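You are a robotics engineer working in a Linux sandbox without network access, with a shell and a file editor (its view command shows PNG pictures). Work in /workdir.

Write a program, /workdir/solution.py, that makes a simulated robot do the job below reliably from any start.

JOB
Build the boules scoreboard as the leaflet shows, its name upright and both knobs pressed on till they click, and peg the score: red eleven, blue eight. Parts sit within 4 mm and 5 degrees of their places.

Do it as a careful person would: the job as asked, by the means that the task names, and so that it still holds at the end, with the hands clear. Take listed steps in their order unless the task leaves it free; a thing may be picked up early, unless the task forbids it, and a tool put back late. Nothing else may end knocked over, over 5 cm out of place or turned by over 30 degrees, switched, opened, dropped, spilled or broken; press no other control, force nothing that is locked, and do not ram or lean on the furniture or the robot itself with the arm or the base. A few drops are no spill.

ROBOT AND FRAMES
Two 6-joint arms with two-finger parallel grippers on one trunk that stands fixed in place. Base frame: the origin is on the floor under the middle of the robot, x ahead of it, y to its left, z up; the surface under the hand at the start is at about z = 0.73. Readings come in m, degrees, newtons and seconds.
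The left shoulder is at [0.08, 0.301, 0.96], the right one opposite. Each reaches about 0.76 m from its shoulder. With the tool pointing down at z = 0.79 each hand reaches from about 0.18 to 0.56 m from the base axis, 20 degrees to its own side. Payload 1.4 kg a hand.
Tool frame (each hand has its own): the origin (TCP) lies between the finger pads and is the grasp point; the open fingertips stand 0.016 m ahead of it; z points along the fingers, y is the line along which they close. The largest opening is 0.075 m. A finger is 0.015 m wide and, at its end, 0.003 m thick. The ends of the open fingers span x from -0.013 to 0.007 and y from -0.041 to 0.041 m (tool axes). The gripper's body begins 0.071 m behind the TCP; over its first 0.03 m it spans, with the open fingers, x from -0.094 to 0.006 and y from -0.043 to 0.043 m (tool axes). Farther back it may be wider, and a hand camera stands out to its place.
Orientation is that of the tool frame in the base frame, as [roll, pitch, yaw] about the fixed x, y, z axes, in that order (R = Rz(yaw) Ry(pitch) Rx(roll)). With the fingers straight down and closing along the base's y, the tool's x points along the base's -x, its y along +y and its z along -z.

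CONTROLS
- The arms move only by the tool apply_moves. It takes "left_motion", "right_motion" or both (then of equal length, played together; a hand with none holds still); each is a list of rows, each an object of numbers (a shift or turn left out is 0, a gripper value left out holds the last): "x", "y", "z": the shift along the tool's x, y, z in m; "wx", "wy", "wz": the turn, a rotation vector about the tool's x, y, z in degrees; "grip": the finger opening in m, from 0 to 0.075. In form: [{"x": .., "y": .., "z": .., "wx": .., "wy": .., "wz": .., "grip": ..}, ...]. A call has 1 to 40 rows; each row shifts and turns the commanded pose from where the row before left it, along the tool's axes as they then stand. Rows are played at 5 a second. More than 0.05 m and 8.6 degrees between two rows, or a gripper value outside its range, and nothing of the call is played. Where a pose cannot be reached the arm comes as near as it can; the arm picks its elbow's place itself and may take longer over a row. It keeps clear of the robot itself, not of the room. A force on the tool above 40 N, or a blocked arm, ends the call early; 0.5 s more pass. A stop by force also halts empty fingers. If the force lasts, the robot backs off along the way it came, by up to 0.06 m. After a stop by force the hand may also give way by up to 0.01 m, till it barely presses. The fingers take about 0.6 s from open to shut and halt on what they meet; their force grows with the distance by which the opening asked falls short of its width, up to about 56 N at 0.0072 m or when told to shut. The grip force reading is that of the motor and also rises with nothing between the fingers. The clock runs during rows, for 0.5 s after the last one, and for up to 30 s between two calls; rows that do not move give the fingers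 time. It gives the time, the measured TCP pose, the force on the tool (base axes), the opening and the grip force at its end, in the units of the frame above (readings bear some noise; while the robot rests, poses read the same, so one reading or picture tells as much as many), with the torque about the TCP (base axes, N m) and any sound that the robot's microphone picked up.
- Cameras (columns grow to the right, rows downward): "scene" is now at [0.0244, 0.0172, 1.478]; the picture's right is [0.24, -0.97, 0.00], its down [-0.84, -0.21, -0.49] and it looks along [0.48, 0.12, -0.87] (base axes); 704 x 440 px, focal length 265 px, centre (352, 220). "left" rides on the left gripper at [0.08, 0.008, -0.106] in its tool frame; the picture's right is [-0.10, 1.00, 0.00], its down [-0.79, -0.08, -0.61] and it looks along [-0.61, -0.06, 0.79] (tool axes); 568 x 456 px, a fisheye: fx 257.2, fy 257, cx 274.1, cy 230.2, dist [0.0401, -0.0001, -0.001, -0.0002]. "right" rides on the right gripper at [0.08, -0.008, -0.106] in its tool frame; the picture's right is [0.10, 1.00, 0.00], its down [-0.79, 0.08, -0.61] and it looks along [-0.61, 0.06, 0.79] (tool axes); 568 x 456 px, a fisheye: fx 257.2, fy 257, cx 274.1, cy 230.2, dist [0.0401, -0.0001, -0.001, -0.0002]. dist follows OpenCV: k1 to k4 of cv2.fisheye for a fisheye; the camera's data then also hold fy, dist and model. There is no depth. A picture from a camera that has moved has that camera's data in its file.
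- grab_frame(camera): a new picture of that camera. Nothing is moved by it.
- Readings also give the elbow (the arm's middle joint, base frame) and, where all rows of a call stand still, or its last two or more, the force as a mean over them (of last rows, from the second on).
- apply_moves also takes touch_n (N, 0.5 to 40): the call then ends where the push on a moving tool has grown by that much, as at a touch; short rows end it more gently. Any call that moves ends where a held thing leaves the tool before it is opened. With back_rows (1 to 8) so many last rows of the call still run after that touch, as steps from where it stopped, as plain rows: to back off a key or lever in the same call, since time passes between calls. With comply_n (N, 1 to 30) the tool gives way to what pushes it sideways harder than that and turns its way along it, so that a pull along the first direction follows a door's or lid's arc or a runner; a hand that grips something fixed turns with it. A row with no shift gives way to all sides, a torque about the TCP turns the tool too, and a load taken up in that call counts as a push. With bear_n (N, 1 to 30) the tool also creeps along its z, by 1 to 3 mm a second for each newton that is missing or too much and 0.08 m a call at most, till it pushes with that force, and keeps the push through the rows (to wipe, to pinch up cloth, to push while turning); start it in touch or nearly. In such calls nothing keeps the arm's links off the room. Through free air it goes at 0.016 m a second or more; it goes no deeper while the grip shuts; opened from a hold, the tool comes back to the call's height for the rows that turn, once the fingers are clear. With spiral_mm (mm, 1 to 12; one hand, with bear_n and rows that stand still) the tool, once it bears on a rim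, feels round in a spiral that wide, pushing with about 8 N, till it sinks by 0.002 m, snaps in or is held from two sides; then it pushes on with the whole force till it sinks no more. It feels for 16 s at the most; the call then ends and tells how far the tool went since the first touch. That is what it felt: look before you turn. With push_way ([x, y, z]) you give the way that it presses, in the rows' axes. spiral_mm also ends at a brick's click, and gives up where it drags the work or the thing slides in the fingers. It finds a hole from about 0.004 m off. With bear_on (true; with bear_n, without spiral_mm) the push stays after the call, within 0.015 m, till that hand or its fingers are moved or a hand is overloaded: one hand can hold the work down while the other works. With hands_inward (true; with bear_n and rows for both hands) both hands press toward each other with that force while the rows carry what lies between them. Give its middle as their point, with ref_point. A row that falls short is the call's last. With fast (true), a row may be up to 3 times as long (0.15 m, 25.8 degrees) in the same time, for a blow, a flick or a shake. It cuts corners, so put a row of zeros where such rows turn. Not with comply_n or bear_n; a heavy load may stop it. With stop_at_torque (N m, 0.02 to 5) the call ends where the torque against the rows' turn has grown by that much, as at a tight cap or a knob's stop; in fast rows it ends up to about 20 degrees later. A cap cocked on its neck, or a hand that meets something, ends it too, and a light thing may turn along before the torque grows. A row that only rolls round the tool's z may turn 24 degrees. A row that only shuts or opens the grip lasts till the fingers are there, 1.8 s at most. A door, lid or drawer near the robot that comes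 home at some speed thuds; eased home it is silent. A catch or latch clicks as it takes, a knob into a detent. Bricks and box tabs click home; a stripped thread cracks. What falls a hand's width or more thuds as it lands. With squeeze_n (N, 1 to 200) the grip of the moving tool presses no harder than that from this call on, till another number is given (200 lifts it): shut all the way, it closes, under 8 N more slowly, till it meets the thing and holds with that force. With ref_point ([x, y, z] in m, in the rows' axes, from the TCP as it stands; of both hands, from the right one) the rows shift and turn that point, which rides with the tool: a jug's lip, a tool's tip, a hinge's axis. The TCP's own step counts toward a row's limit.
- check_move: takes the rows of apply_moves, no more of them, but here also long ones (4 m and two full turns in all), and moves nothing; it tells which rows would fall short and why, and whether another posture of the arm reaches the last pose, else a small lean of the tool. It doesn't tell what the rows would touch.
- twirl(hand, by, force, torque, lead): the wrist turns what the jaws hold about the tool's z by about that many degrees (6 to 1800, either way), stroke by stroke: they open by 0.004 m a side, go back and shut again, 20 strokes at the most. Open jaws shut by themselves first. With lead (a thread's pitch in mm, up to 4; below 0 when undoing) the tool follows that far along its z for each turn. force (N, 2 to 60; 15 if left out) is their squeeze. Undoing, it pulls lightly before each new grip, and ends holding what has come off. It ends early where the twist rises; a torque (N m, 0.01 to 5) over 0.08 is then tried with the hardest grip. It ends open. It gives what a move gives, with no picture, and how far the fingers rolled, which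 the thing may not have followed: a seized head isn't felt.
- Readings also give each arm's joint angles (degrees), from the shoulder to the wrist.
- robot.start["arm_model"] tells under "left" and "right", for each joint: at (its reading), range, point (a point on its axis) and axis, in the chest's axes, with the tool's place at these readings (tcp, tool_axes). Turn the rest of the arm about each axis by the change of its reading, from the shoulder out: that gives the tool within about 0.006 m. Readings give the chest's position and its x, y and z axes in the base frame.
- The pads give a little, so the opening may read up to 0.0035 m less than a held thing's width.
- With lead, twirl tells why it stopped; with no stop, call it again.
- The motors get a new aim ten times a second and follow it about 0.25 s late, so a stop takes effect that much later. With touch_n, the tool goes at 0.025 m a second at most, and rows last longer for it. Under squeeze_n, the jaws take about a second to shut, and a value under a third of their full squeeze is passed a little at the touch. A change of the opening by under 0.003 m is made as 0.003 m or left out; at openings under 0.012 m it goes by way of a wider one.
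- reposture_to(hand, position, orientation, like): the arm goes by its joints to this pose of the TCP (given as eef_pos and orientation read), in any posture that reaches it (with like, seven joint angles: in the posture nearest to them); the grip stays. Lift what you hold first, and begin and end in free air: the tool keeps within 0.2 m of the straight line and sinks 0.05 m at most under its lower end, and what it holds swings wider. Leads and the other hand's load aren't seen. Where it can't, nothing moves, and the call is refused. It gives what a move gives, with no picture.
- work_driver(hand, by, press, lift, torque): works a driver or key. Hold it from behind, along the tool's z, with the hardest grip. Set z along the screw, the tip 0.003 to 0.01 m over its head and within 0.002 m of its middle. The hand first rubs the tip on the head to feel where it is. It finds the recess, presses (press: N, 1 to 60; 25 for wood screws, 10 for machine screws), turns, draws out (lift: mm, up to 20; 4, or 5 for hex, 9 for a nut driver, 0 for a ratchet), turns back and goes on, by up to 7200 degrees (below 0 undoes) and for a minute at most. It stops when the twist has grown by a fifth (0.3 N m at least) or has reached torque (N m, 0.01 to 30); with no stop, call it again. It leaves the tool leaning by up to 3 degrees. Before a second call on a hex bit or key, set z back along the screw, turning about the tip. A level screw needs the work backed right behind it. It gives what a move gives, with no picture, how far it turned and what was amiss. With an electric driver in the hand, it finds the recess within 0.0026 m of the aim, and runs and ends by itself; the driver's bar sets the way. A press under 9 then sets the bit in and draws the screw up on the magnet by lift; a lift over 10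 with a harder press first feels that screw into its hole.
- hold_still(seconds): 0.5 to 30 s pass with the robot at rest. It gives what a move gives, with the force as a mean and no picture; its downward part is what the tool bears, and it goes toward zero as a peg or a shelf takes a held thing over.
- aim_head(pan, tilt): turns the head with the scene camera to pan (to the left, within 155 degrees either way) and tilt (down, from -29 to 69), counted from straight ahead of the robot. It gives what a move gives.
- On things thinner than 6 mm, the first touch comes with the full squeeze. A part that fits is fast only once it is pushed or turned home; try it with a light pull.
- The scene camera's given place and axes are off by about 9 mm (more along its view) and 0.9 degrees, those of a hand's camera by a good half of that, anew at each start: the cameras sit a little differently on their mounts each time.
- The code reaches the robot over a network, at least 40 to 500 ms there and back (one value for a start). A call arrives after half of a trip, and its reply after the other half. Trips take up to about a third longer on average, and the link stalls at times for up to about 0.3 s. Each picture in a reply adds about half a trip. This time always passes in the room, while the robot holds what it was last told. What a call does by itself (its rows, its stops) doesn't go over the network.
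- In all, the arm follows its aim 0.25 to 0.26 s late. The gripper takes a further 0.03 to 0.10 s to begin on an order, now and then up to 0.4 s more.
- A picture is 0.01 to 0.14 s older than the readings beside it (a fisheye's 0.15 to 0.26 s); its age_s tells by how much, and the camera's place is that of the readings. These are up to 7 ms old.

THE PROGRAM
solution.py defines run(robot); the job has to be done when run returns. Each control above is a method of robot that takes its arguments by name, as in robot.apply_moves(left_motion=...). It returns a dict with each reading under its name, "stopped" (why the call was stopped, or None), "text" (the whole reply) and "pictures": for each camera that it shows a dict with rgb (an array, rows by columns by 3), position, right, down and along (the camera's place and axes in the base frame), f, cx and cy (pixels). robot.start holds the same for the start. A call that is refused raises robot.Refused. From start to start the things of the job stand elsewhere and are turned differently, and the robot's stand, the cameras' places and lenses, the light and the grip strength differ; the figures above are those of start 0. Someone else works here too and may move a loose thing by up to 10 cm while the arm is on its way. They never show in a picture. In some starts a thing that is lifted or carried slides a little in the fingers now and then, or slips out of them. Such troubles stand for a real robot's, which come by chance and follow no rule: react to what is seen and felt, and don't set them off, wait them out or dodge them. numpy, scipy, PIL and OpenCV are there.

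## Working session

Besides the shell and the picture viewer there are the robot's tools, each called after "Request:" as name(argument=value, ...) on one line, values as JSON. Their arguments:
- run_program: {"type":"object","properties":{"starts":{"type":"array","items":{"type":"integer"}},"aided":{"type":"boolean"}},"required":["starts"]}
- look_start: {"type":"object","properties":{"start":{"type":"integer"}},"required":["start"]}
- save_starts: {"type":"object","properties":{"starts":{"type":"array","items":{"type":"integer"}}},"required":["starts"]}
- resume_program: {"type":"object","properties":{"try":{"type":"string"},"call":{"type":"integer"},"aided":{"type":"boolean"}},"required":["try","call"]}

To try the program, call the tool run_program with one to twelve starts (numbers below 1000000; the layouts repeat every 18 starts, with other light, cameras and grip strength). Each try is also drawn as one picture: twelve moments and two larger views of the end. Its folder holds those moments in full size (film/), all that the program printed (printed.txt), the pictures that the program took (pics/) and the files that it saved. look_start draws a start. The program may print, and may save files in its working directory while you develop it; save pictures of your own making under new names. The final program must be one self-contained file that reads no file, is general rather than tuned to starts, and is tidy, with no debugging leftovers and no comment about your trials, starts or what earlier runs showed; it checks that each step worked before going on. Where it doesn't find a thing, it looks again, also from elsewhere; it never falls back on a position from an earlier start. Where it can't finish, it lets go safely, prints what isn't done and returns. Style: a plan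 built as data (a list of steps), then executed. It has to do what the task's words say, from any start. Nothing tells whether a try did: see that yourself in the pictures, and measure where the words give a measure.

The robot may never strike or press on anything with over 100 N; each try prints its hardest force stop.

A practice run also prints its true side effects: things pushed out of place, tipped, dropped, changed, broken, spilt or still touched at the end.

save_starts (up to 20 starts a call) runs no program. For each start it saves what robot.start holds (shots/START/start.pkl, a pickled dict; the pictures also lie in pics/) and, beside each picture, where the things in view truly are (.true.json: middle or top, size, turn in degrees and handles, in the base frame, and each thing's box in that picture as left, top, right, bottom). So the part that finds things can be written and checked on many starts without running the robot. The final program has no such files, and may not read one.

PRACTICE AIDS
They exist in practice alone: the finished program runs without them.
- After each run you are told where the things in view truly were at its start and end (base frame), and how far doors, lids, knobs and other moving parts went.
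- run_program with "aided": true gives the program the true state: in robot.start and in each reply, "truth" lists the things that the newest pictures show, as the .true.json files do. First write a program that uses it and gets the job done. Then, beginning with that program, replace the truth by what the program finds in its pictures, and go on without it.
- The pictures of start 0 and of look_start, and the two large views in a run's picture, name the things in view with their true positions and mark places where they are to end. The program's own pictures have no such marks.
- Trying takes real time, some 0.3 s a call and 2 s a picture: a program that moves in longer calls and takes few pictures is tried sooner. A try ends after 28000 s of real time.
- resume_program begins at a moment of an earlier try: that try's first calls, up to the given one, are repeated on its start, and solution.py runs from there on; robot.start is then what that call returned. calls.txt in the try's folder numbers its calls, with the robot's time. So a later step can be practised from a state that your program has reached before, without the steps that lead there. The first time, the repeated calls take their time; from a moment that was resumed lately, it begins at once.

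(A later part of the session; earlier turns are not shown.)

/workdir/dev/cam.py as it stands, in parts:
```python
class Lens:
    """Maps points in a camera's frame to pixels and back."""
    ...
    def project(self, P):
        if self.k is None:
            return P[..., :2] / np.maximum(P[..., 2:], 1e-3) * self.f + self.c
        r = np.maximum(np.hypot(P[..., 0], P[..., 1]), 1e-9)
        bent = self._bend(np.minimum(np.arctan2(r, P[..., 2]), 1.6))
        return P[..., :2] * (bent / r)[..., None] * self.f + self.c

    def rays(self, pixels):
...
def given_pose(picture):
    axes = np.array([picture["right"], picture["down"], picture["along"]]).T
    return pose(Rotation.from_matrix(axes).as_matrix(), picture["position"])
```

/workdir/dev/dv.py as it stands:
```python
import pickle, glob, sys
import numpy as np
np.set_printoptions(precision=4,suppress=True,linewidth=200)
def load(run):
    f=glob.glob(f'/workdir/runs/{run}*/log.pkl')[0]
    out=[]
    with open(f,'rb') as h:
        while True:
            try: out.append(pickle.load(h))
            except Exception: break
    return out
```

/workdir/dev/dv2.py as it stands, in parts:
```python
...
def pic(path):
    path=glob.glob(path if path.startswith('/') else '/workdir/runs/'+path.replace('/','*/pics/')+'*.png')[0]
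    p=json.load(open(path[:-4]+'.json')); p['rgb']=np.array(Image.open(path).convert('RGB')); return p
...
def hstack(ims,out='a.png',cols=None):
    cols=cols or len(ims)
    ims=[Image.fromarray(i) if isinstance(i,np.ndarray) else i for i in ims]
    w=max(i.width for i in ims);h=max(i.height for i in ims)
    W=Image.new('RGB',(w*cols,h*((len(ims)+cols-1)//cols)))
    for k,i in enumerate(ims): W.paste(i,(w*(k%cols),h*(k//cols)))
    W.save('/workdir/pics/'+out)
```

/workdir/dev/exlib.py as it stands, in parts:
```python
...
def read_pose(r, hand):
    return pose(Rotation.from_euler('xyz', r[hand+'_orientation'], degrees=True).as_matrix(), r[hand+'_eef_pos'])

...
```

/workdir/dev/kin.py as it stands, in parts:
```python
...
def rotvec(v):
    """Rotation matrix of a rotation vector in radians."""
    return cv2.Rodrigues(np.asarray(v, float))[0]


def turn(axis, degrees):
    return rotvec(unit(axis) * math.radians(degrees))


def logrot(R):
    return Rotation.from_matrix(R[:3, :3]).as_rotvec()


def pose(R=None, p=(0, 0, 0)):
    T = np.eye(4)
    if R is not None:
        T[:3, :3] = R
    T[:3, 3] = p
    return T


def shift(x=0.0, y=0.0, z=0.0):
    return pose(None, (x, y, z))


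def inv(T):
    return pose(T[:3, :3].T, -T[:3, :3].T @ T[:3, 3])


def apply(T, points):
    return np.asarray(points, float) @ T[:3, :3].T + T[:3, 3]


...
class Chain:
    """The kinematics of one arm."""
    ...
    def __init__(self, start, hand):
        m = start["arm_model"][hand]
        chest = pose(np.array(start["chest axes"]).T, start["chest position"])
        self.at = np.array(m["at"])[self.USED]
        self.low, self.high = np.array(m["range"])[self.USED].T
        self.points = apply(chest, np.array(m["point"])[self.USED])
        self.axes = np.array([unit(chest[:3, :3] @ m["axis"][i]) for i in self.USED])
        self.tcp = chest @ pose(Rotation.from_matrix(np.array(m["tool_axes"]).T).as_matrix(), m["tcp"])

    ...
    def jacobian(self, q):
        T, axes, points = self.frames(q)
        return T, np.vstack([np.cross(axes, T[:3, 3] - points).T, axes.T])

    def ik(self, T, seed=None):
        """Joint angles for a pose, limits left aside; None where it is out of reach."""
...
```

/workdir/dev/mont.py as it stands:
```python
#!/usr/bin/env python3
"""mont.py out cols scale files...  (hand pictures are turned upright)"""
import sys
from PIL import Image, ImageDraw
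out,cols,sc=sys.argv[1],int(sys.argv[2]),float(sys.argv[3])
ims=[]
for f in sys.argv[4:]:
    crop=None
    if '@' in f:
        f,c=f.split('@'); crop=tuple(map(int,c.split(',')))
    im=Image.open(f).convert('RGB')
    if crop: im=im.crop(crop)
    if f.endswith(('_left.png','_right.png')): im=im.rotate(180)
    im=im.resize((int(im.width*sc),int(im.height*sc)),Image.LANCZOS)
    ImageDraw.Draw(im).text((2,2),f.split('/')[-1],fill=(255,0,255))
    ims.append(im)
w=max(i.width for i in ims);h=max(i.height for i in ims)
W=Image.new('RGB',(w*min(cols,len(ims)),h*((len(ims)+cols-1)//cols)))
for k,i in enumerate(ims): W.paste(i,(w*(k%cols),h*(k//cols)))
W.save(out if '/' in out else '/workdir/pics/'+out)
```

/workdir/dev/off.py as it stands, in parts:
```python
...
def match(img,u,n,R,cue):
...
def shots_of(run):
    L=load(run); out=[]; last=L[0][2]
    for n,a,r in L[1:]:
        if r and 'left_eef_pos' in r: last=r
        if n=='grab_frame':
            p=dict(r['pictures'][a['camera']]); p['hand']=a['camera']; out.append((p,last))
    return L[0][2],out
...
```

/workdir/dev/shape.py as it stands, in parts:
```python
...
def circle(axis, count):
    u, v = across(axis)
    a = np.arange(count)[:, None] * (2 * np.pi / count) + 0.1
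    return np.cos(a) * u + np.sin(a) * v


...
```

View /workdir/pics/a.png

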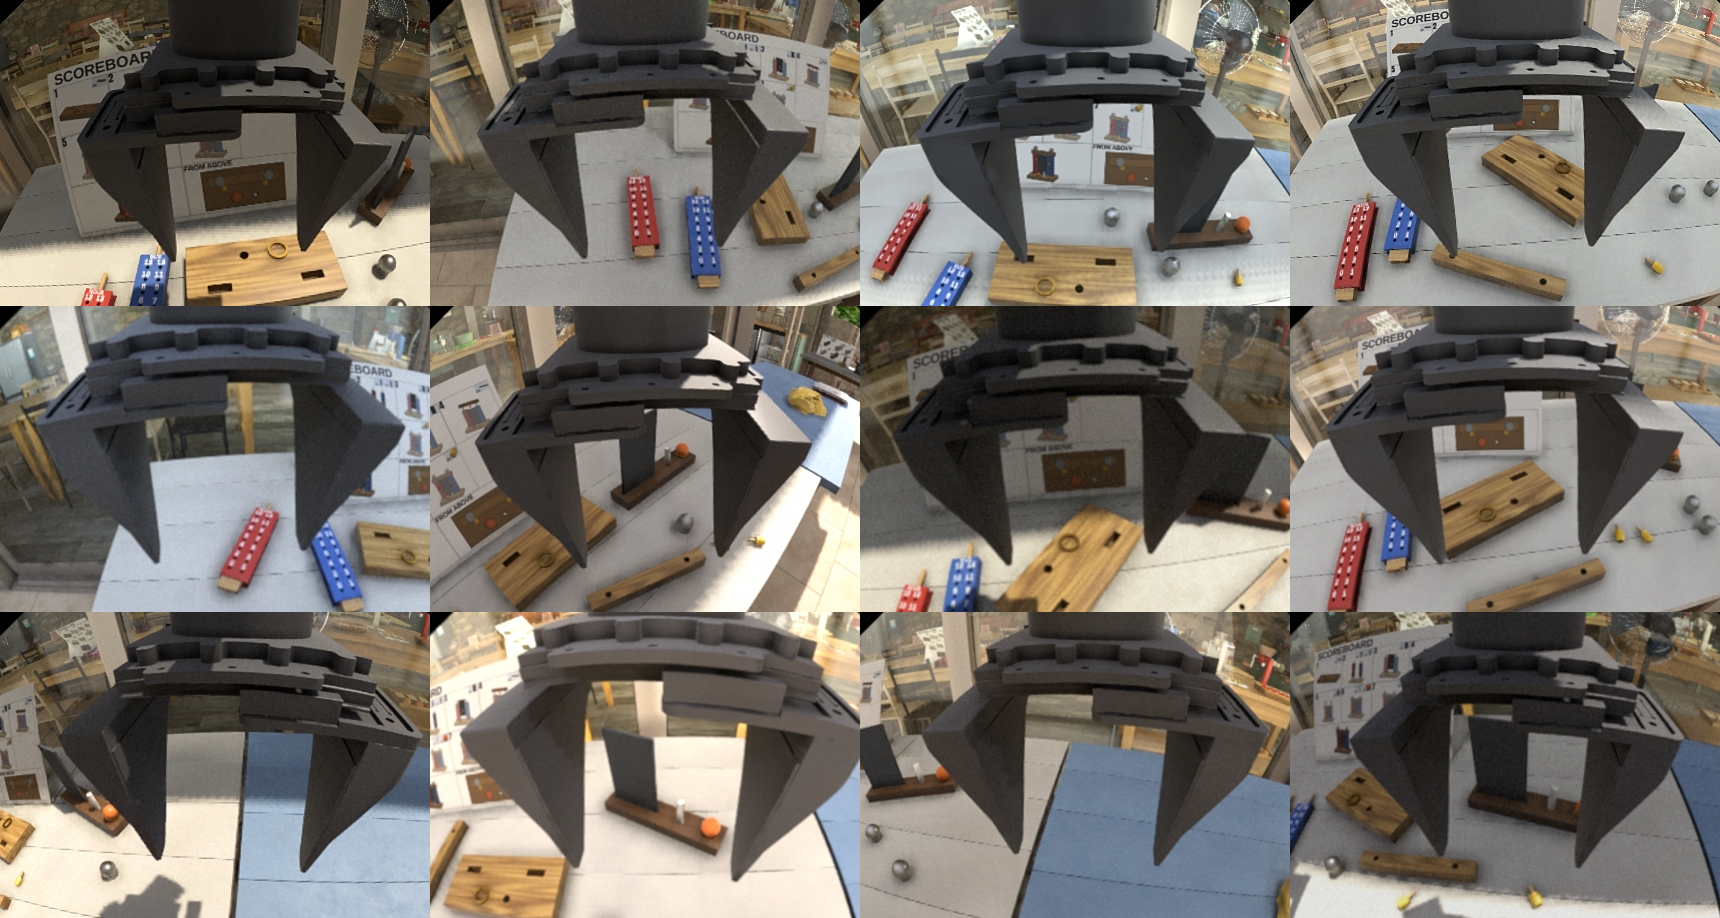

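View /workdir/pics/b.png

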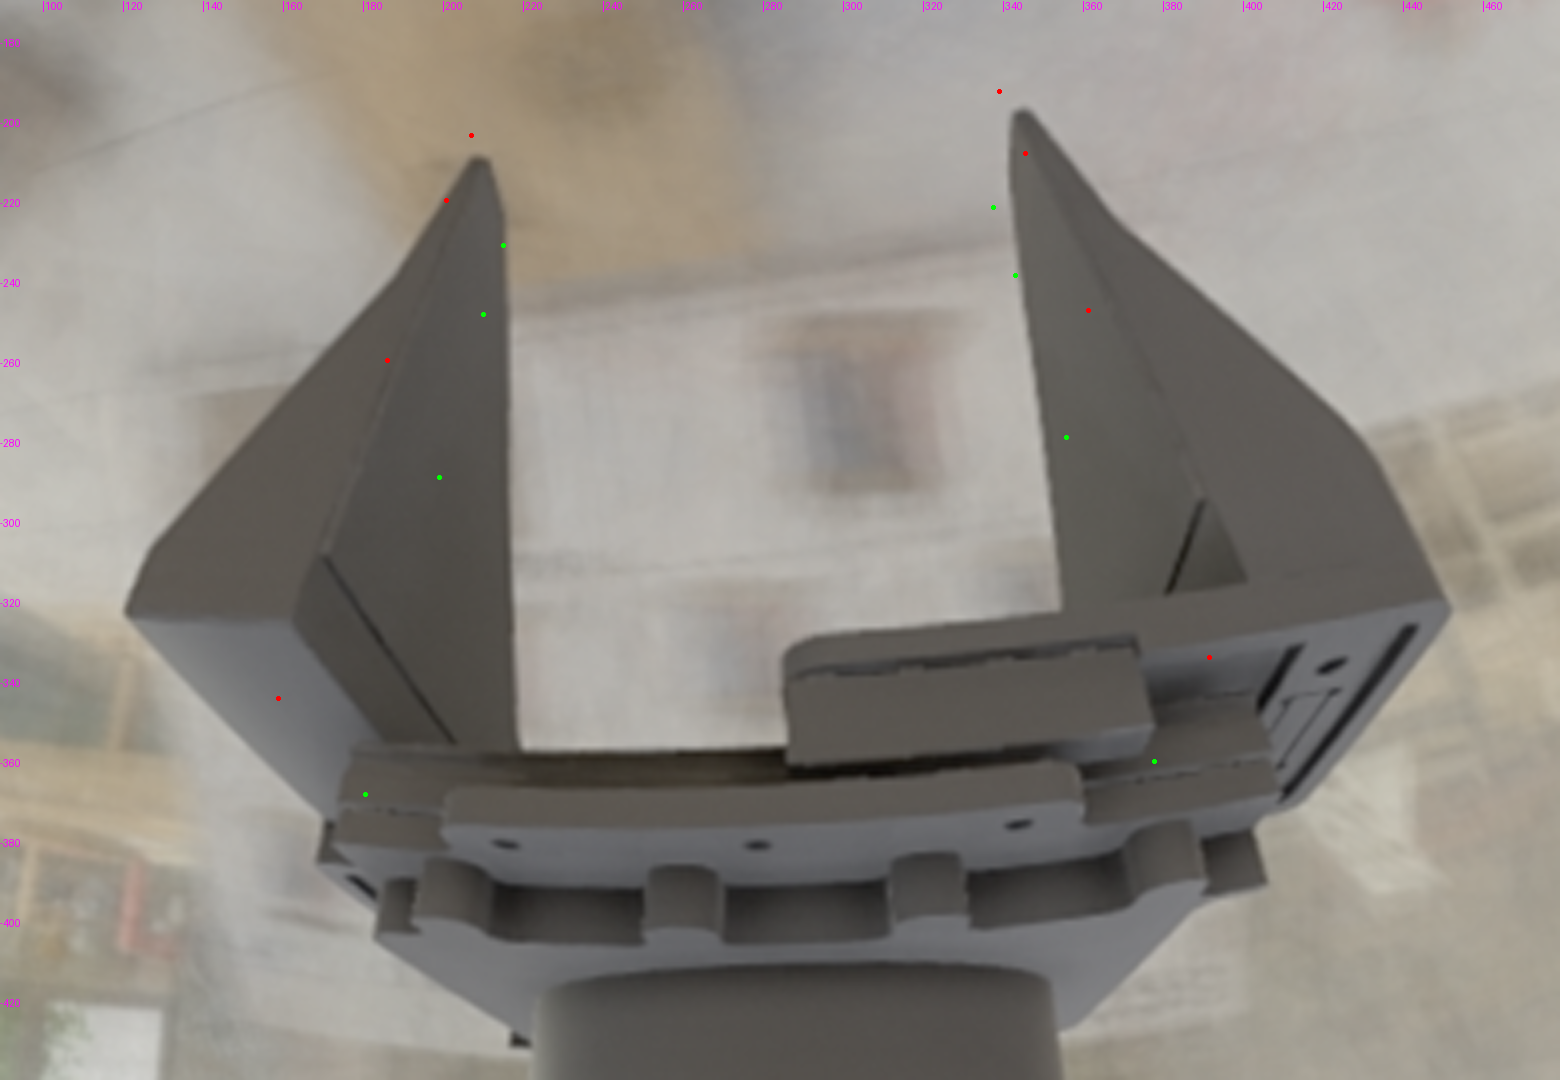

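```bash
cd /workdir/dev; cat > fing.py <<'EOF'
from ba import *
np.set_printoptions(precision=1)
NOM={'left':pose(rotvec(np.radians([-28.5,-31.4,91.7])),(.0795,.0078,-.1068)),'right':pose(rotvec(np.radians([-30.6,-27.75,81.05])),(.0795,-.0076,-.1059))}
s1=pickle.load(open('../shots/1/start.pkl','rb')); lens=Lens(s1['pictures']['left'])
C1=NOM['left']@shift(-0.0018,-0.002,0)
def onplane(px,ax,val):
    d=C1[:3,:3]@lens.rays(px); return C1[:3,3]+d*(val-C1[ax,3])/d[ax]
# polylines, walked with the hand on the left-hand side in the picture; side: -1/+1 finger, 0 body
lines=[(-1,[onplane(p,1,-.0375) for p in [(218.5,352),(217,290),(215,225),(211.5,210)]]),
 (-1,[onplane((211.5,209),1,-.0375)]+[onplane(p,0,.006) for p in [(207,209),(188,239),(127,307),(120.5,322)]]+[onplane((168,373),2,-.068)]),
 (1,[onplane(p,1,.0375) for p in [(342.5,198),(341.5,212),(347,265),(354.5,320)]]),
 (1,[onplane((416,369),2,-.071)]+[onplane(p,0,.006) for p in [(452,321),(433,285),(426,274),(368,224),(346.5,197)]]+[onplane((342.5,197),1,.0375)]),
 (1,[onplane(p,0,.002) for p in [(353,322),(292,328)]]),
 (1,[onplane(p,0,.002) for p in [(285,336),(285.5,354)]]),
 (0,[onplane(p,0,-.085) for p in [(284,356),(221,357)]]),
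 (0,[onplane(p,0,-.036) for p in [(220.5,452),(222.5,432)]]),
 (0,[onplane(p,0,-.036) for p in [(353.5,432),(355.5,452)]]),
 ]
V=np.array([v for _,l in lines for v in l]); side=np.array([s for s,l in lines for v in l]); seg=[]; k=0
for _,l in lines:
    seg+=[(k+i,k+i+1) for i in range(len(l)-1)]; k+=len(l)
A=[];TT=[]
for a,b in seg:
    n=max(2,int(np.linalg.norm(lens.project(apply(inv(C1),V[a]))-lens.project(apply(inv(C1),V[b])))/4))
    for t in (np.arange(n)+1)/(n+1):
        r=np.zeros(len(V)); r[a]=1-t; r[b]=t; A.append(r); r=np.zeros(len(V)); r[a]=-1;r[b]=1; TT.append(r)
A=np.array(A);TT=np.array(TT)
def pts(V,hand,gap):
    W=V+np.outer(side*(gap-.075)/2,Y); m=np.array([1,1 if hand=='left' else -1,1]); return A@W*m,TT@W*m
def pr(V,hand,gap,C):
    P,T=pts(V,hand,gap); u=lens.project(apply(inv(C),P)); t=lens.project(apply(inv(C),P+1e-3*T))-u; t/=np.linalg.norm(t,axis=1,keepdims=True)
    return P,u,np.c_[-t[:,1],t[:,0]]*(1 if hand=='left' else -1)
def coarse_mount(p,hand,gap,V):
    g=cv2.GaussianBlur(np.log(p['rgb'].astype(np.float32).mean(2)+10),(0,0),1.5); gx=cv2.Sobel(g,cv2.CV_32F,1,0)/8; gy=cv2.Sobel(g,cv2.CV_32F,0,1)/8
    P,u,n=pr(V,hand,gap,NOM[hand]); a=np.arange(-.018,.0181,.0012); G=np.stack(np.meshgrid(a,a,a[::2]),-1).reshape(-1,3)
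    u=lens.project(apply(inv(NOM[hand]),P[::2])[None]-G[:,None]).round().astype(int); x=u[...,0].clip(0,567); y=u[...,1].clip(0,455)
    sc=np.clip(gx[y,x]*n[::2,0]+gy[y,x]*n[::2,1],-.02,.1).sum(1)
    return NOM[hand]@pose(None,G[sc.argmax()])
def fit(data,V,Cs,Rs,free=True):
    V0=V.copy(); nV=V.size; N=nV+6*len(data)
    for R in Rs:
        H=np.zeros((N,N)); b=np.zeros(N); tot=[]
        for i,((p,hand,gap,key),C) in enumerate(zip(data,Cs)):
            i=key; C=Cs[i]
            P,u,n=pr(V,hand,gap,C); d,w=match(p['rgb'].astype(np.float32),u,n,R,np.ones(len(u))); w=w*(u[:,1]<452)
            g=np.stack([((lens.project(apply(inv(C),P+1e-6*a))-u)*n).sum(1)/1e-6 for a in np.eye(3)],1)
            J=np.zeros((len(P),N)); m=np.array([1,1 if hand=='left' else -1,1]); J[:,:nV]=(A[:,:,None]*(g*m)[:,None,:]).reshape(len(P),-1)
            J[:,nV+6*i:nV+6*i+3]=-g; J[:,nV+6*i+3:nV+6*i+6]=-np.cross(P-C[:3,3],g)
            W=w**2/(1+(d/(R/4))**2)/0.3**2; H+=J.T@(J*W[:,None]); b+=J.T@(W*d); tot.append(np.median(np.abs(d[w>.5])))
        pw=np.r_[np.full(nV,1/(.01 if free else 1e-6)**2),np.tile([1/.005**2]*3+[1/.01**2]*3,len(data))]
        e=np.r_[(V0-V).ravel(),np.ravel([np.r_[NOM[d[1]][:3,3]-C[:3,3],logrot(NOM[d[1]][:3,:3]@C[:3,:3].T)] for d,C in zip(data,Cs)])]
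        for k,ax,val in PINS: pw[3*k+ax]=1/.0001**2; e[3*k+ax]=val-V[k,ax]
        x=np.linalg.solve(H+np.diag(pw),b+pw*e); V=V+x[:nV].reshape(-1,3)
        Cs=[pose(rotvec(x[nV+6*i+3:nV+6*i+6])@C[:3,:3],C[:3,3]+x[nV+6*i:nV+6*i+3]) for i,C in enumerate(Cs)]
        print(R,np.median(tot).round(3),np.max(tot).round(3))
    return V,Cs
PINS=[(k,1,-.0375) for k in (0,1,2,3,4)]+[(k,1,.0375) for k in (10,11,12,13,20)]
data=[]
for i in range(18):
    s=pickle.load(open(f'../shots/{i}/start.pkl','rb'))
    for h in ('left','right'): data.append((s['pictures'][h],h,.075,len(data)))
if __name__=='__main__':
    Cs=[coarse_mount(p,h,g,V) for p,h,g,_ in data]
    V,Cs=fit(data,V,Cs,(6,5,4),False); V,Cs=fit(data,V,Cs,(5,4,3,3,2,2,1.5,1.5))
    Cs=[coarse_mount(p,h,g,V) for p,h,g,_ in data]
    V,Cs=fit(data,V,Cs,(6,5,4),False); V,Cs=fit(data,V,Cs,(3,2,2,1.5,1.5))
    pickle.dump((V,Cs),open('fing.pkl','wb'))
    print(np.c_[side,V*1000])
    E=np.array([np.r_[(C[:3,3]-NOM[d[1]][:3,3])*1000,np.degrees(logrot(C[:3,:3]@NOM[d[1]][:3,:3].T))] for d,C in zip(data,Cs)]); print(E.mean(0),E.std(0),np.abs(E).max(0),E[2])
    ims=[]
    for k in (0,8,12,19,23,30):
        p,h,g,_=data[k]; im=cv2.resize(p['rgb'],None,fx=1.5,fy=1.5,interpolation=cv2.INTER_CUBIC)
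        for a in pr(V,h,g,Cs[k])[1]: cv2.circle(im,(int(((a[0]+0.5)*1.5-0.5)*8),int(((a[1]+0.5)*1.5-0.5)*8)),8,(0,255,0),-1,cv2.LINE_AA,3)
        ims.append(im[260:,110:750])
    hstack(ims,cols=3)
EOF
python3 fing.py
```

```text
6 0.952 1.918
5 0.436 1.617
4 0.372 1.46
5 0.362 1.566
4 0.277 1.492
3 0.224 1.482
3 0.202 1.314
2 0.203 1.17
2 0.193 0.913
1.5 0.178 0.469
1.5 0.16 0.478
6 0.848 1.5
5 0.279 0.937
4 0.219 0.969
3 0.205 0.967
2 0.186 0.859
2 0.158 0.809
1.5 0.15 0.704
1.5 0.139 0.709
[[ -1.  -42.7 -37.6 -39.1]
 [ -1.  -16.3 -37.5  -0.8]
 [ -1.   -3.7 -37.4  13.2]
 [ -1.    5.6 -37.5  13.4]
 [ -1.    8.7 -37.5  10.7]
 [ -1.    8.6 -39.2  10.7]
 [ -1.    8.  -44.2 -14.3]
 [ -1.    7.9 -61.8 -55.9]
 [ -1.    7.2 -62.5 -63.5]
 [ -1.  -21.4 -63.  -63.3]
 [  1.    7.2  37.5  14.1]
 [  1.   -3.9  37.4  13.9]
 [  1.  -16.7  37.5   0.6]
 [  1.  -28.   37.6 -17.3]
 [  1.  -25.3  59.4 -70.5]
 [  1.    6.2  61.2 -69.1]
 [  1.    4.7  62.2 -51.8]
 [  1.    7.2  59.6 -49.1]
 [  1.    7.4  44.5 -13.8]
 [  1.    7.3  39.9  12.3]
 [  1.    9.9  37.5   9. ]
 [  1.    7.4  26.4 -65.2]
 [  1.    8.2   5.  -65.7]
 [  1.    1.1   2.5 -62.4]
 [  1.    3.8   2.5 -64. ]
 [  0.  -45.1  -9.4 -51.2]
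 [  0.  -48.5 -52.7 -49.3]
 [  0.  -41.  -30.2 -98.6]
 [  0.  -39.3 -29.1 -89.2]
 [  0.  -31.7  27.3 -91.2]
 [  0.  -30.9  27.7 -99.4]]
[-0.5  0.7  0.1 -0.2 -0.  -0.1] [4.8 2.4 5.  0.2 0.4 0.3] [13.5  6.7 12.4  0.9  1.   0.7] [ 3.1 -1.3 -2.2 -0.  -0.2  0.4]
```

View /workdir/pics/a.png

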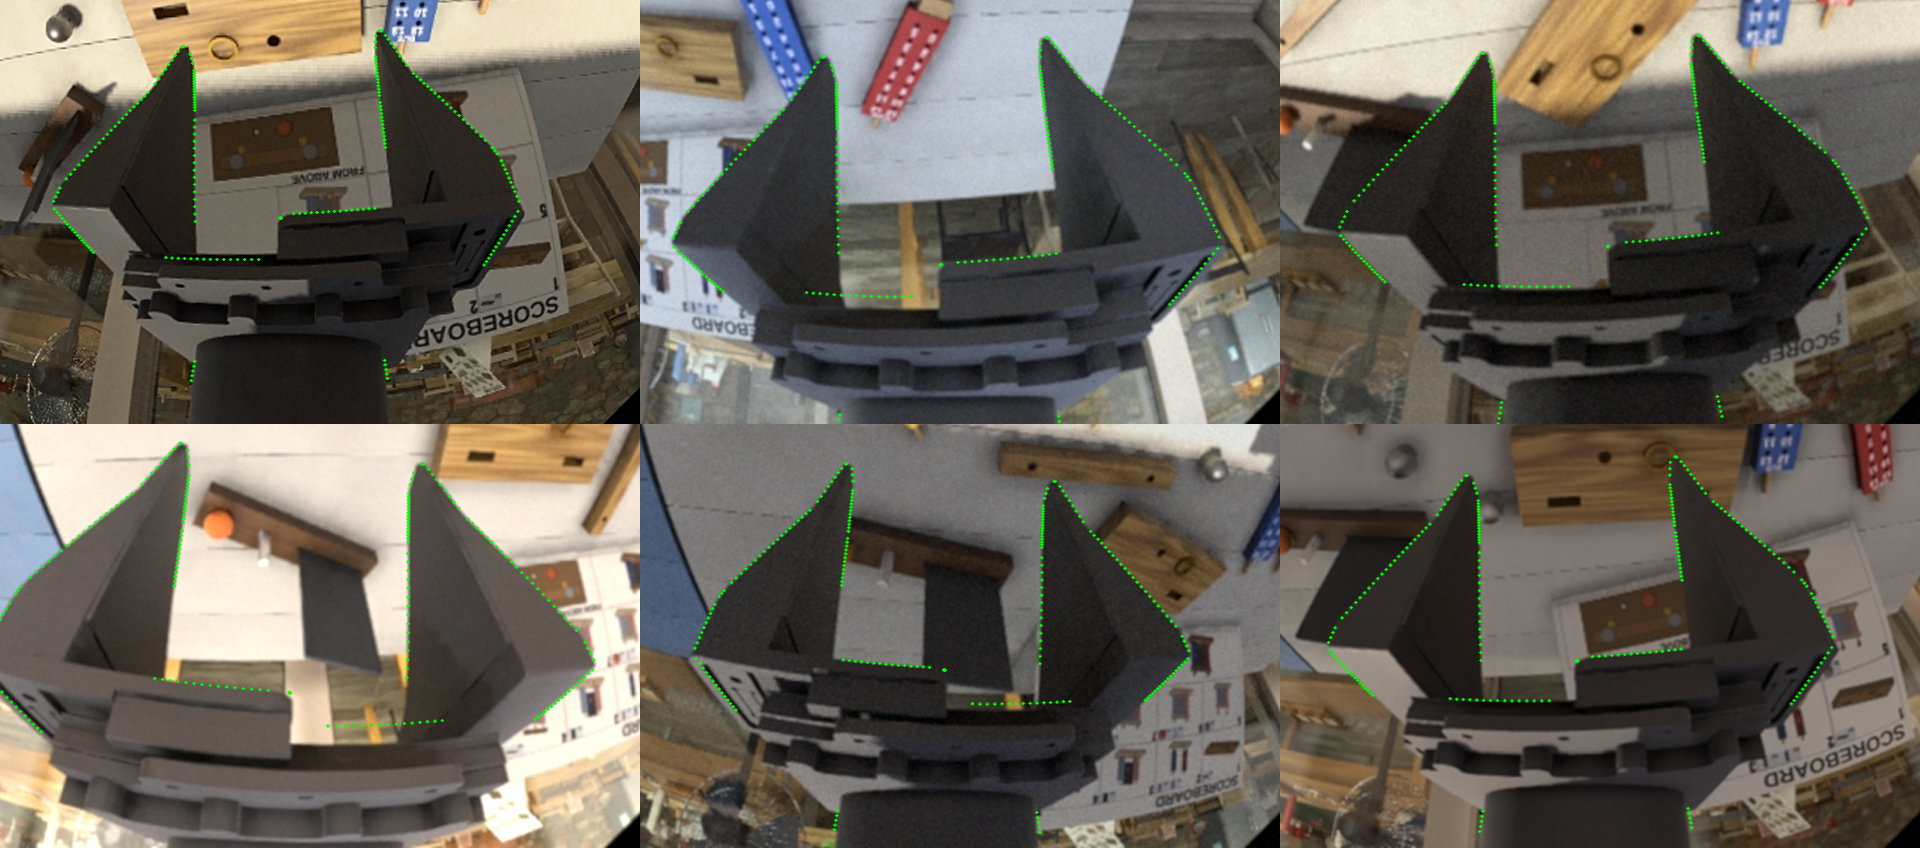

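```bash
cd /workdir/dev; cat > t11.py <<'EOF'
from off import *
np.set_printoptions(precision=3)
s,sh=shots_of('004'); c=Chain(s,'left')
E=np.array([(lambda d:np.r_[d[:3,3]*1000,np.degrees(logrot(d))])(inv(read_pose(r,'left'))@given_pose(p)) for p,r in sh if p['hand']=='left'])
print(E.mean(0),E.std(0))
L=load('004'); D=[];Tq=[];dd=[]
for n,a,r in L[1:]:
    if n=='note':
        if a[0]=='cmd' and a[1]=='left':
            T=a[2]; M=read_pose(last,'left'); qm=np.array(last['left_joint angles'])[c.USED]
            qc=c.ik(T,qm); qi=c.ik(M,qm); J=c.jacobian(qi)[1]
            D.append(qi-qc); Tq.append(J.T@np.r_[last['left_force'],last['left_moment']]); dd.append(qi-qm)
    elif n=='apply_moves': last=r
D=np.radians(D);Tq=np.array(Tq); print('ik-q',np.mean(dd,0),np.std(dd,0))
for j in range(6):
    k,b=np.polyfit(D[:,j],Tq[:,j],1); print(j,'K',k.round(1),'b',b.round(3),'res',np.std(Tq[:,j]-k*D[:,j]-b).round(3),'tau range',np.percentile(Tq[:,j],[5,95]))
EOF
python3 t11.py; ./mont.py a.png 3 0.85 $(for i in 6 7 8 9 10 11 12 13 14 15 16 17; do echo ../shots/$i/pics/000_scene.png; done)
```

```text
[  79.156    7.992 -106.955  -28.48   -31.327   91.751] [0.214 0.239 0.194 0.041 0.04  0.03 ]
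ik-q [-0.01  -0.008  0.025 -0.025 -0.007 -0.019] [0.038 0.041 0.055 0.057 0.042 0.044]
0 K 31.8 b 0.007 res 0.31 tau range [-0.514  0.56 ]
1 K -17.7 b 0.075 res 0.477 tau range [-0.706  0.853]
2 K 115.2 b -0.024 res 0.898 tau range [-1.904  2.308]
3 K -79.6 b 0.127 res 0.722 tau range [-1.401  1.521]
4 K 3.3 b -0.029 res 0.13 tau range [-0.21   0.219]
5 K 7.5 b 0.016 res 0.066 tau range [-0.104  0.127]
```

View /workdir/pics/a.png

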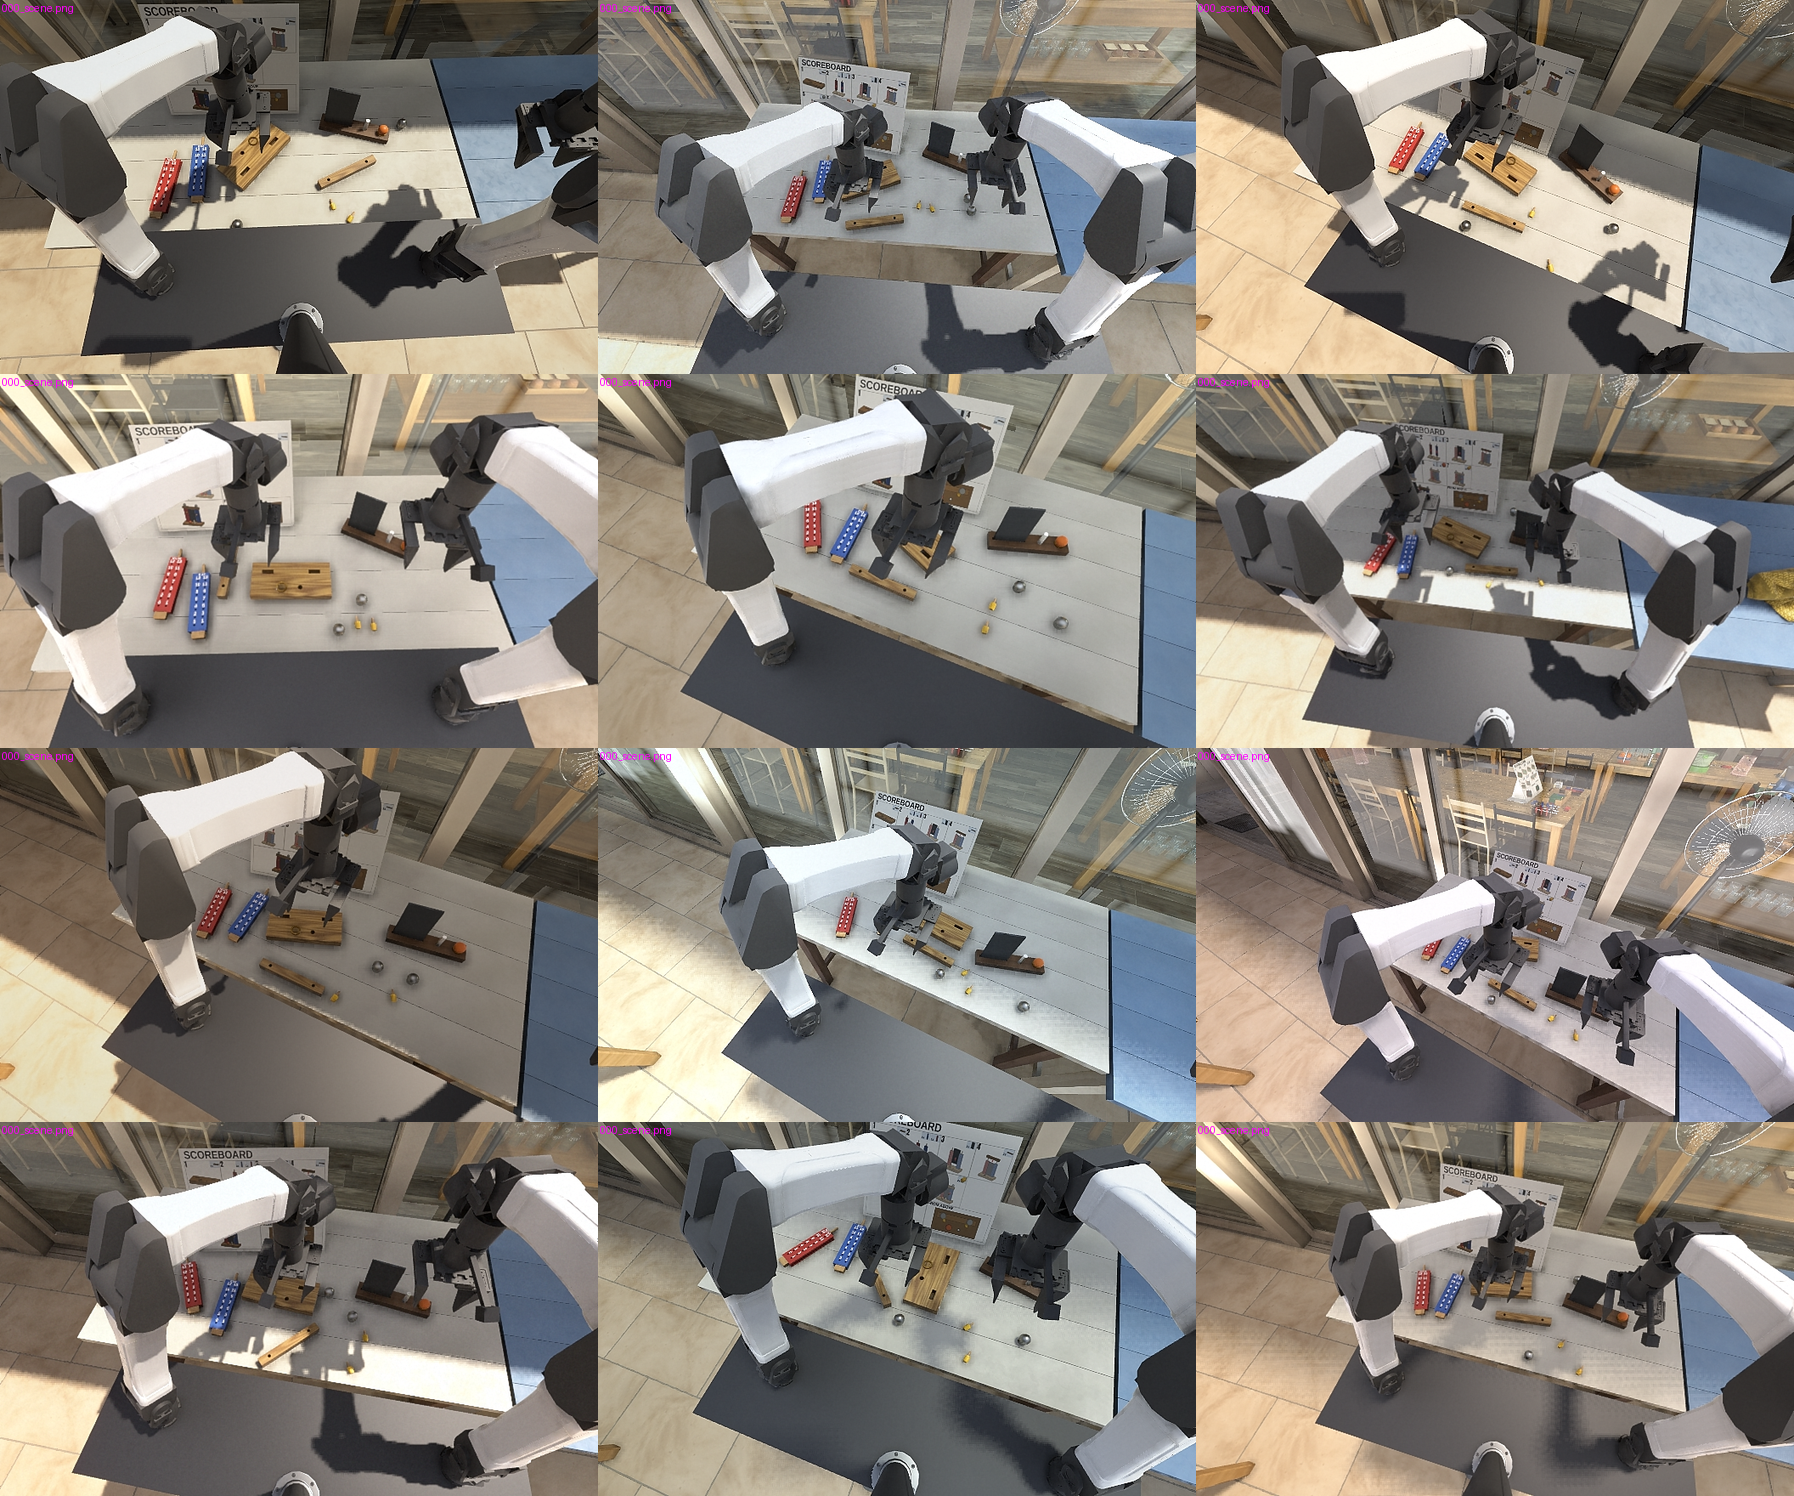

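```bash
cd /workdir/dev; cat > t12.py <<'EOF'
from off import *
np.set_printoptions(precision=3)
L=load('004'); s=L[0][2]; c=Chain(s,'left'); A=[];B=[]
for n,a,r in L[1:]:
    if n=='note':
        if a[0]=='cmd' and a[1]=='left':
            T=a[2]; M=read_pose(last,'left'); qm=np.array(last['left_joint angles'])[c.USED]
            qc=c.ik(T,qm); qi=c.ik(M,qm); J=c.jacobian(qi)[1]
            Ji=np.linalg.inv(J.T); A.append(np.hstack([Ji*np.radians(qi-qc),Ji])); B.append(np.r_[last['left_force'],last['left_moment']])
    elif n=='apply_moves': last=r
A=np.array(A);B=np.array(B)
for sl in (slice(0,3),slice(3,6)):
    a=A[:,sl].reshape(-1,12); b=B[:,sl].ravel(); x=np.linalg.lstsq(a,b,rcond=None)[0]; print(x,np.std(b-a@x),np.std(b))
def onz(p,px,z):
    C=given_pose(p); d=Lens(p).rays(np.array(px,float))@C[:3,:3].T; return C[:3,3]+d*((z-C[2,3])/d[:,2])[:,None]
p=pic('/workdir/shots/0/pics/000_scene.png')
for z in (0.85,0.87,0.89,0.91): print(z,onz(p,[(147,372),(183,297),(520,338),(226,318)],z).ravel())
# leaflet
Cs,objs,D=pickle.load(open('ba004.pkl','rb'))
p=pic('003/015_left'); p['hand']='left'
p1=pic('/workdir/shots/1/pics/000_scene.png')
T=pose(turn(Z,-94),(.741,.152,.73))
for tilt in (15,20,25,28,30):
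    F=T@shift(y=-0.0965)@pose(turn(X,90-tilt))
    px=np.array([(125,90),(1207,258),(1022,1008),(115,830)])/7+(270,30)-0.5
    C=inv(F)@given_pose(p1); d=Lens(p1).rays(px)@C[:3,:3].T; print(tilt,(C[:3,3]+d*((-C[2,3])/d[:,2])[:,None])[:,:2].ravel())
EOF
python3 t12.py
```

```text
[ 60.519  59.265  27.751  11.807 -17.415  -9.664   0.801   0.009  -0.042  -0.047  -0.71   -0.638] 1.4556472832475158 2.432782324158368
[ 0.791  0.833  0.647  1.839  1.139  5.943 -0.185 -0.104 -0.088 -0.019  0.067 -0.013] 0.03407425648893022 0.04496932272248909
0.85 [-0.079  0.426  0.85   0.075  0.437  0.85   0.171 -0.323  0.85   0.057  0.317  0.85 ]
0.87 [-0.075  0.413  0.87   0.074  0.424  0.87   0.166 -0.313  0.87   0.056  0.308  0.87 ]
0.89 [-0.072  0.4    0.89   0.072  0.41   0.89   0.161 -0.302  0.89   0.055  0.298  0.89 ]
0.91 [-0.069  0.387  0.91   0.071  0.397  0.91   0.157 -0.291  0.91   0.054  0.289  0.91 ]
15 [-0.164  0.315  0.219  0.317  0.224  0.008 -0.198  0.002]
20 [-0.176  0.308  0.22   0.31   0.224  0.008 -0.198  0.002]
25 [-0.188  0.303  0.221  0.305  0.224  0.008 -0.198  0.002]
28 [-0.195  0.301  0.221  0.304  0.224  0.007 -0.198  0.002]
30 [-0.199  0.301  0.222  0.303  0.224  0.007 -0.198  0.002]
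```

```bash
mkdir -p /workdir/src && cd /workdir/src && cat > a_geometry.py <<'EOF'
"""Builds the boules scoreboard from its leaflet and pegs the score.

Every part has a small model. One filter fits the models' edges to the pictures of all three
cameras, and so learns where the parts are and how far the arms are from their readings. Grips and
paths are searched for in that picture of the table. The job is a list of steps; each is looked at
after it was done, and is done again where it didn't work.
"""
import itertools
import math
from dataclasses import dataclass

import cv2
import numpy as np
from scipy.spatial import ConvexHull
from scipy.spatial.transform import Rotation

SCORE = {"red": 11, "blue": 8}
TABLE = 0.73
HANDS = ("left", "right")
X, Y, Z = np.eye(3)


class Trouble(Exception):
    """A step didn't work this time."""


# ---------------------------------------------------------------- geometry (metres and degrees)

def norm(v, **options):
    return np.linalg.norm(v, **options)


def unit(v):
    v = np.asarray(v, float)
    return v / np.maximum(norm(v, axis=-1, keepdims=True), 1e-12)


def shift(x=0.0, y=0.0, z=0.0):
    """A pose, or an array of poses, that only shifts."""
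    x, y, z = np.broadcast_arrays(x, y, z)
    T = np.tile(np.eye(4), x.shape + (1, 1))
    T[..., 0, 3], T[..., 1, 3], T[..., 2, 3] = x, y, z
    return T


def move(v):
    return shift(*np.moveaxis(np.asarray(v, float), -1, 0))


def turn(axis, degrees):
    """A pose, or an array of poses, that only turns about a unit axis."""
    a = np.radians(degrees)[..., None, None]
    K = np.zeros((4, 4))
    K[:3, :3] = np.cross(np.eye(3), axis)
    return np.eye(4) + np.sin(a) * K + (1 - np.cos(a)) * (K @ K)


def twist(v):
    """The pose of a shift and a rotation vector in radians."""
    T = move(v[:3])
    T[:3, :3] = cv2.Rodrigues(np.array(v[3:], float))[0]
    return T


def untwist(T):
    return np.r_[T[:3, 3], Rotation.from_matrix(T[:3, :3]).as_rotvec()]


def frame(axes, origin=(0, 0, 0)):
    T = move(origin)
    T[:3, :3] = Rotation.from_matrix(np.array(axes, float).T).as_matrix()
    return T


def inv(T):
    out = np.array(T)
    out[..., :3, :3] = np.swapaxes(T[..., :3, :3], -1, -2)
    out[..., :3, 3] = -(out[..., :3, :3] @ T[..., :3, 3:])[..., 0]
    return out


def apply(T, points):
    """Points moved by a pose; an array of poses gives an array of results."""
    points = np.asarray(points, float)
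    origin = T[..., :3, 3] if points.ndim == 1 else T[..., None, :3, 3]
    return points @ np.swapaxes(T[..., :3, :3], -1, -2) + origin


def angle(u, v):
    return np.degrees(np.arccos(np.clip((unit(u) * unit(v)).sum(-1), -1, 1)))


def heading(v):
    return np.degrees(np.arctan2(v[..., 1], v[..., 0]))


def wrap(degrees):
    return (degrees + 180) % 360 - 180


def grid(*values):
    """All combinations of the values, as one array for each."""
    return [g.ravel() for g in np.meshgrid(*[np.asarray(v, float) for v in values], indexing="ij")]


def span(reach, step):
    n = int(reach / step + 0.5)
    return np.arange(-n, n + 1) * step


def circle(axis, count):
    u = unit(np.cross(axis, X if abs(axis[0]) < 0.8 else Y))
    a = np.arange(count)[:, None] * (2 * np.pi / count) + 0.1
    return np.cos(a) * u + np.sin(a) * np.cross(axis, u)


def corners(low, high):
    return np.array(list(itertools.product(*zip(low, high))), float)


DOWN = np.diag([-1.0, 1.0, -1.0, 1.0])


def hand_axes(yaw=0.0, lean=0.0, roll=0.0):
    """Fingers down, then leant forward, headed along yaw and rolled about themselves."""
    return turn(Z, yaw) @ turn(Y, -np.asarray(lean)) @ DOWN @ turn(Z, roll)


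class Chain:
    """An arm's joints in closed form: a yaw, three pitches, a side bend and a roll."""
    JOINTS = [0, 1, 3, 4, 5, 6]
    LEVEL = np.array([0.0, 0.0, 90.0, 0.0, 90.0, 0.0])
    AHEAD = frame([-Z, Y, X])

    def __init__(self, start, hand):
        model = start["arm_model"][hand]
        self.low, self.high = np.array(model["range"])[self.JOINTS].T
        chest = frame(start["chest axes"], start["chest position"])
        T, points = chest, []
        for joint, level in zip(self.JOINTS, self.LEVEL):
            point = np.array(model["point"][joint])
            points.append(apply(T, point))
            T = T @ move(point) @ turn(unit(model["axis"][joint]), level - model["at"][joint]) @ move(-point)
        wrist = np.array([points[4][0], points[0][1], points[5][2]])
        self.side = math.copysign(1, model["axis"][0][2])
        self.base = np.array([points[0][0], points[0][1], points[1][2]])
        self.stub = points[1][0] - points[0][0]
        self.upper = points[2][2] - points[1][2]
        self.fore = norm(points[3] - points[2])
        self.crook = math.degrees(math.asin((points[3][2] - points[2][2]) / self.fore))
        self.neck = wrist[0] - points[3][0]
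        self.tool = self.AHEAD[:3, :3].T @ (apply(T, model["tcp"]) - wrist)

    def links(self, q):
        """Frames at the shoulder, elbow, forearm's end and wrist, and the tool's pose."""
        q = np.moveaxis(np.asarray(q, float) - self.LEVEL, -1, 0)
        shoulder = move(self.base) @ turn(Z, self.side * q[0]) @ shift(self.stub) @ turn(Y, q[1])
        elbow = shoulder @ shift(z=self.upper) @ turn(Y, q[2] - self.crook)
        end = elbow @ shift(self.fore) @ turn(Y, q[3] + self.crook)
        wrist = end @ shift(self.neck) @ turn(Z, -self.side * q[4])
        return shoulder, elbow, end, wrist, wrist @ turn(X, self.side * q[5]) @ self.AHEAD @ move(self.tool)

    def pose(self, q):
        return self.links(q)[-1]

    def jacobian(self, q):
        """The tool's shift and turn (radians) for one degree at each joint."""
        shoulder, elbow, end, wrist, tool = self.links(q)
        axes = np.array([self.side * Z, shoulder[:3, 1], elbow[:3, 1], end[:3, 1],
                         -self.side * wrist[:3, 2], self.side * wrist[:3, 0]])
        points = np.array([self.base] + [T[:3, 3] for T in (shoulder, elbow, end, wrist, wrist)])
        return np.radians(np.vstack([np.cross(axes, tool[:3, 3] - points).T, axes.T]))

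    def angles(self, T):
        """Joint angles for poses of the tool; the elbow is far out of its range where the arm is too short."""
        wrist = apply(T, -self.tool) - self.base
        yaw = heading(wrist)
        M = turn(Z, -yaw) @ T @ inv(self.AHEAD)
        pitch = np.arctan2(-M[..., 2, 0], M[..., 0, 0])
        bend = np.degrees(np.arcsin(np.clip(M[..., 1, 0], -1, 1)))
        roll = np.degrees(np.arctan2(-M[..., 1, 2], M[..., 1, 1]))
        out = np.hypot(wrist[..., 0], wrist[..., 1]) - self.stub - self.neck * np.cos(pitch)
        up = wrist[..., 2] + self.neck * np.sin(pitch)
        c = (out ** 2 + up ** 2 - self.upper ** 2 - self.fore ** 2) / (2 * self.upper * self.fore)
        fold = np.arccos(np.clip(c, -1, 1))
        shoulder = np.degrees(np.arctan2(out, up) - np.arctan2(self.fore * np.sin(fold), self.upper + self.fore * np.cos(fold)))
        elbow = np.degrees(fold) + self.crook
        return np.stack([self.side * yaw, shoulder, np.where(c < 1, elbow, -300 * c),
                         wrap(np.degrees(pitch) - shoulder - elbow + 90), 90 - self.side * bend, self.side * roll], -1)

    def slack(self, q):
        """Degrees to the nearest joint limit; a stretched elbow and a hard side bend count as limits."""
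        low = np.maximum(self.low, [-110, -60, self.crook + 12, -90, 12, -180])
        high = np.minimum(self.high, [110, 110, 180, 90, 168, 180])
        return np.minimum(q - low, high - q).min(-1)
EOF
cd ../dev; cat > t13.py <<'EOF'
from dv import *
exec(open('../src/a_geometry.py').read())
for i in (0,1,5):
  s=pickle.load(open(f'../shots/{i}/start.pkl','rb'))
  for h in HANDS:
    c=Chain(s,h); q=np.array(s['arm_model'][h]['at'])[c.JOINTS]
    print(c.base,round(c.stub,4),round(c.upper,4),round(c.fore,4),round(c.crook,2),round(c.neck,4),c.tool, c.pose(q)[:3,3]-s[h+'_eef_pos'])
    Q=np.random.uniform([-60,-30,40,-80,20,-110],[60,60,160,80,160,110],(2000,6)); ok=(apply(c.pose(Q),-c.tool)-c.base)[:,0]>0.02
    print(np.abs(c.angles(c.pose(Q))-Q)[ok].max(), np.abs(c.jacobian(q)[:3,3]-(c.pose(q+np.eye(6)[3]*.01)-c.pose(q))[:3,3]*100).max())
    for q in ([80,-25,125,65,90,0],): print(c.pose(np.array(q)*[-1,1,1,1,1,1])[:3,3])
EOF
python3 t13.py
```

```text
[0.0599 0.2999 0.9599] 0.02 0.264 0.2523 13.76 0.074 [0.044  0.     0.1663] [ 0.     -0.0001 -0.    ]
2.6290081223123707e-13 3.658415972037114e-07
[0.0911 0.477  0.9722]
[ 0.0599 -0.3001  0.9599] 0.02 0.264 0.2523 13.78 0.074 [ 0.0439 -0.0001  0.1663] [-0.0002 -0.0001 -0.0001]
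2.7000623958883807e-13 3.656886988890424e-07
[ 0.0911 -0.4773  0.9723]
[0.06   0.2999 0.9601] 0.02 0.264 0.2522 13.77 0.074 [0.044  0.     0.1663] [ 0.0001 -0.0003  0.0001]
2.7000623958883807e-13 3.6599492093795406e-07
[0.0912 0.4769 0.9724]
[ 0.06   -0.3001  0.9601] 0.02 0.264 0.2522 13.76 0.074 [0.044  0.0001 0.1663] [-0.0001 -0.0002  0.0001]
2.5579538487363607e-13 3.650816887302167e-07
[ 0.0913 -0.4771  0.9724]
[0.0602 0.3    0.96  ] 0.02 0.264 0.2523 13.77 0.074 [ 0.044  -0.      0.1664] [0.0001 0.     0.    ]
2.6290081223123707e-13 3.658413596706279e-07
[0.0914 0.4771 0.9723]
[ 0.06 -0.3   0.96] 0.02 0.264 0.2522 13.76 0.074 [ 0.044  -0.0002  0.1663] [ 0.0001 -0.0001  0.0001]
2.7711166694643907e-13 3.6614292048080515e-07
[ 0.0911 -0.4772  0.9723]
```

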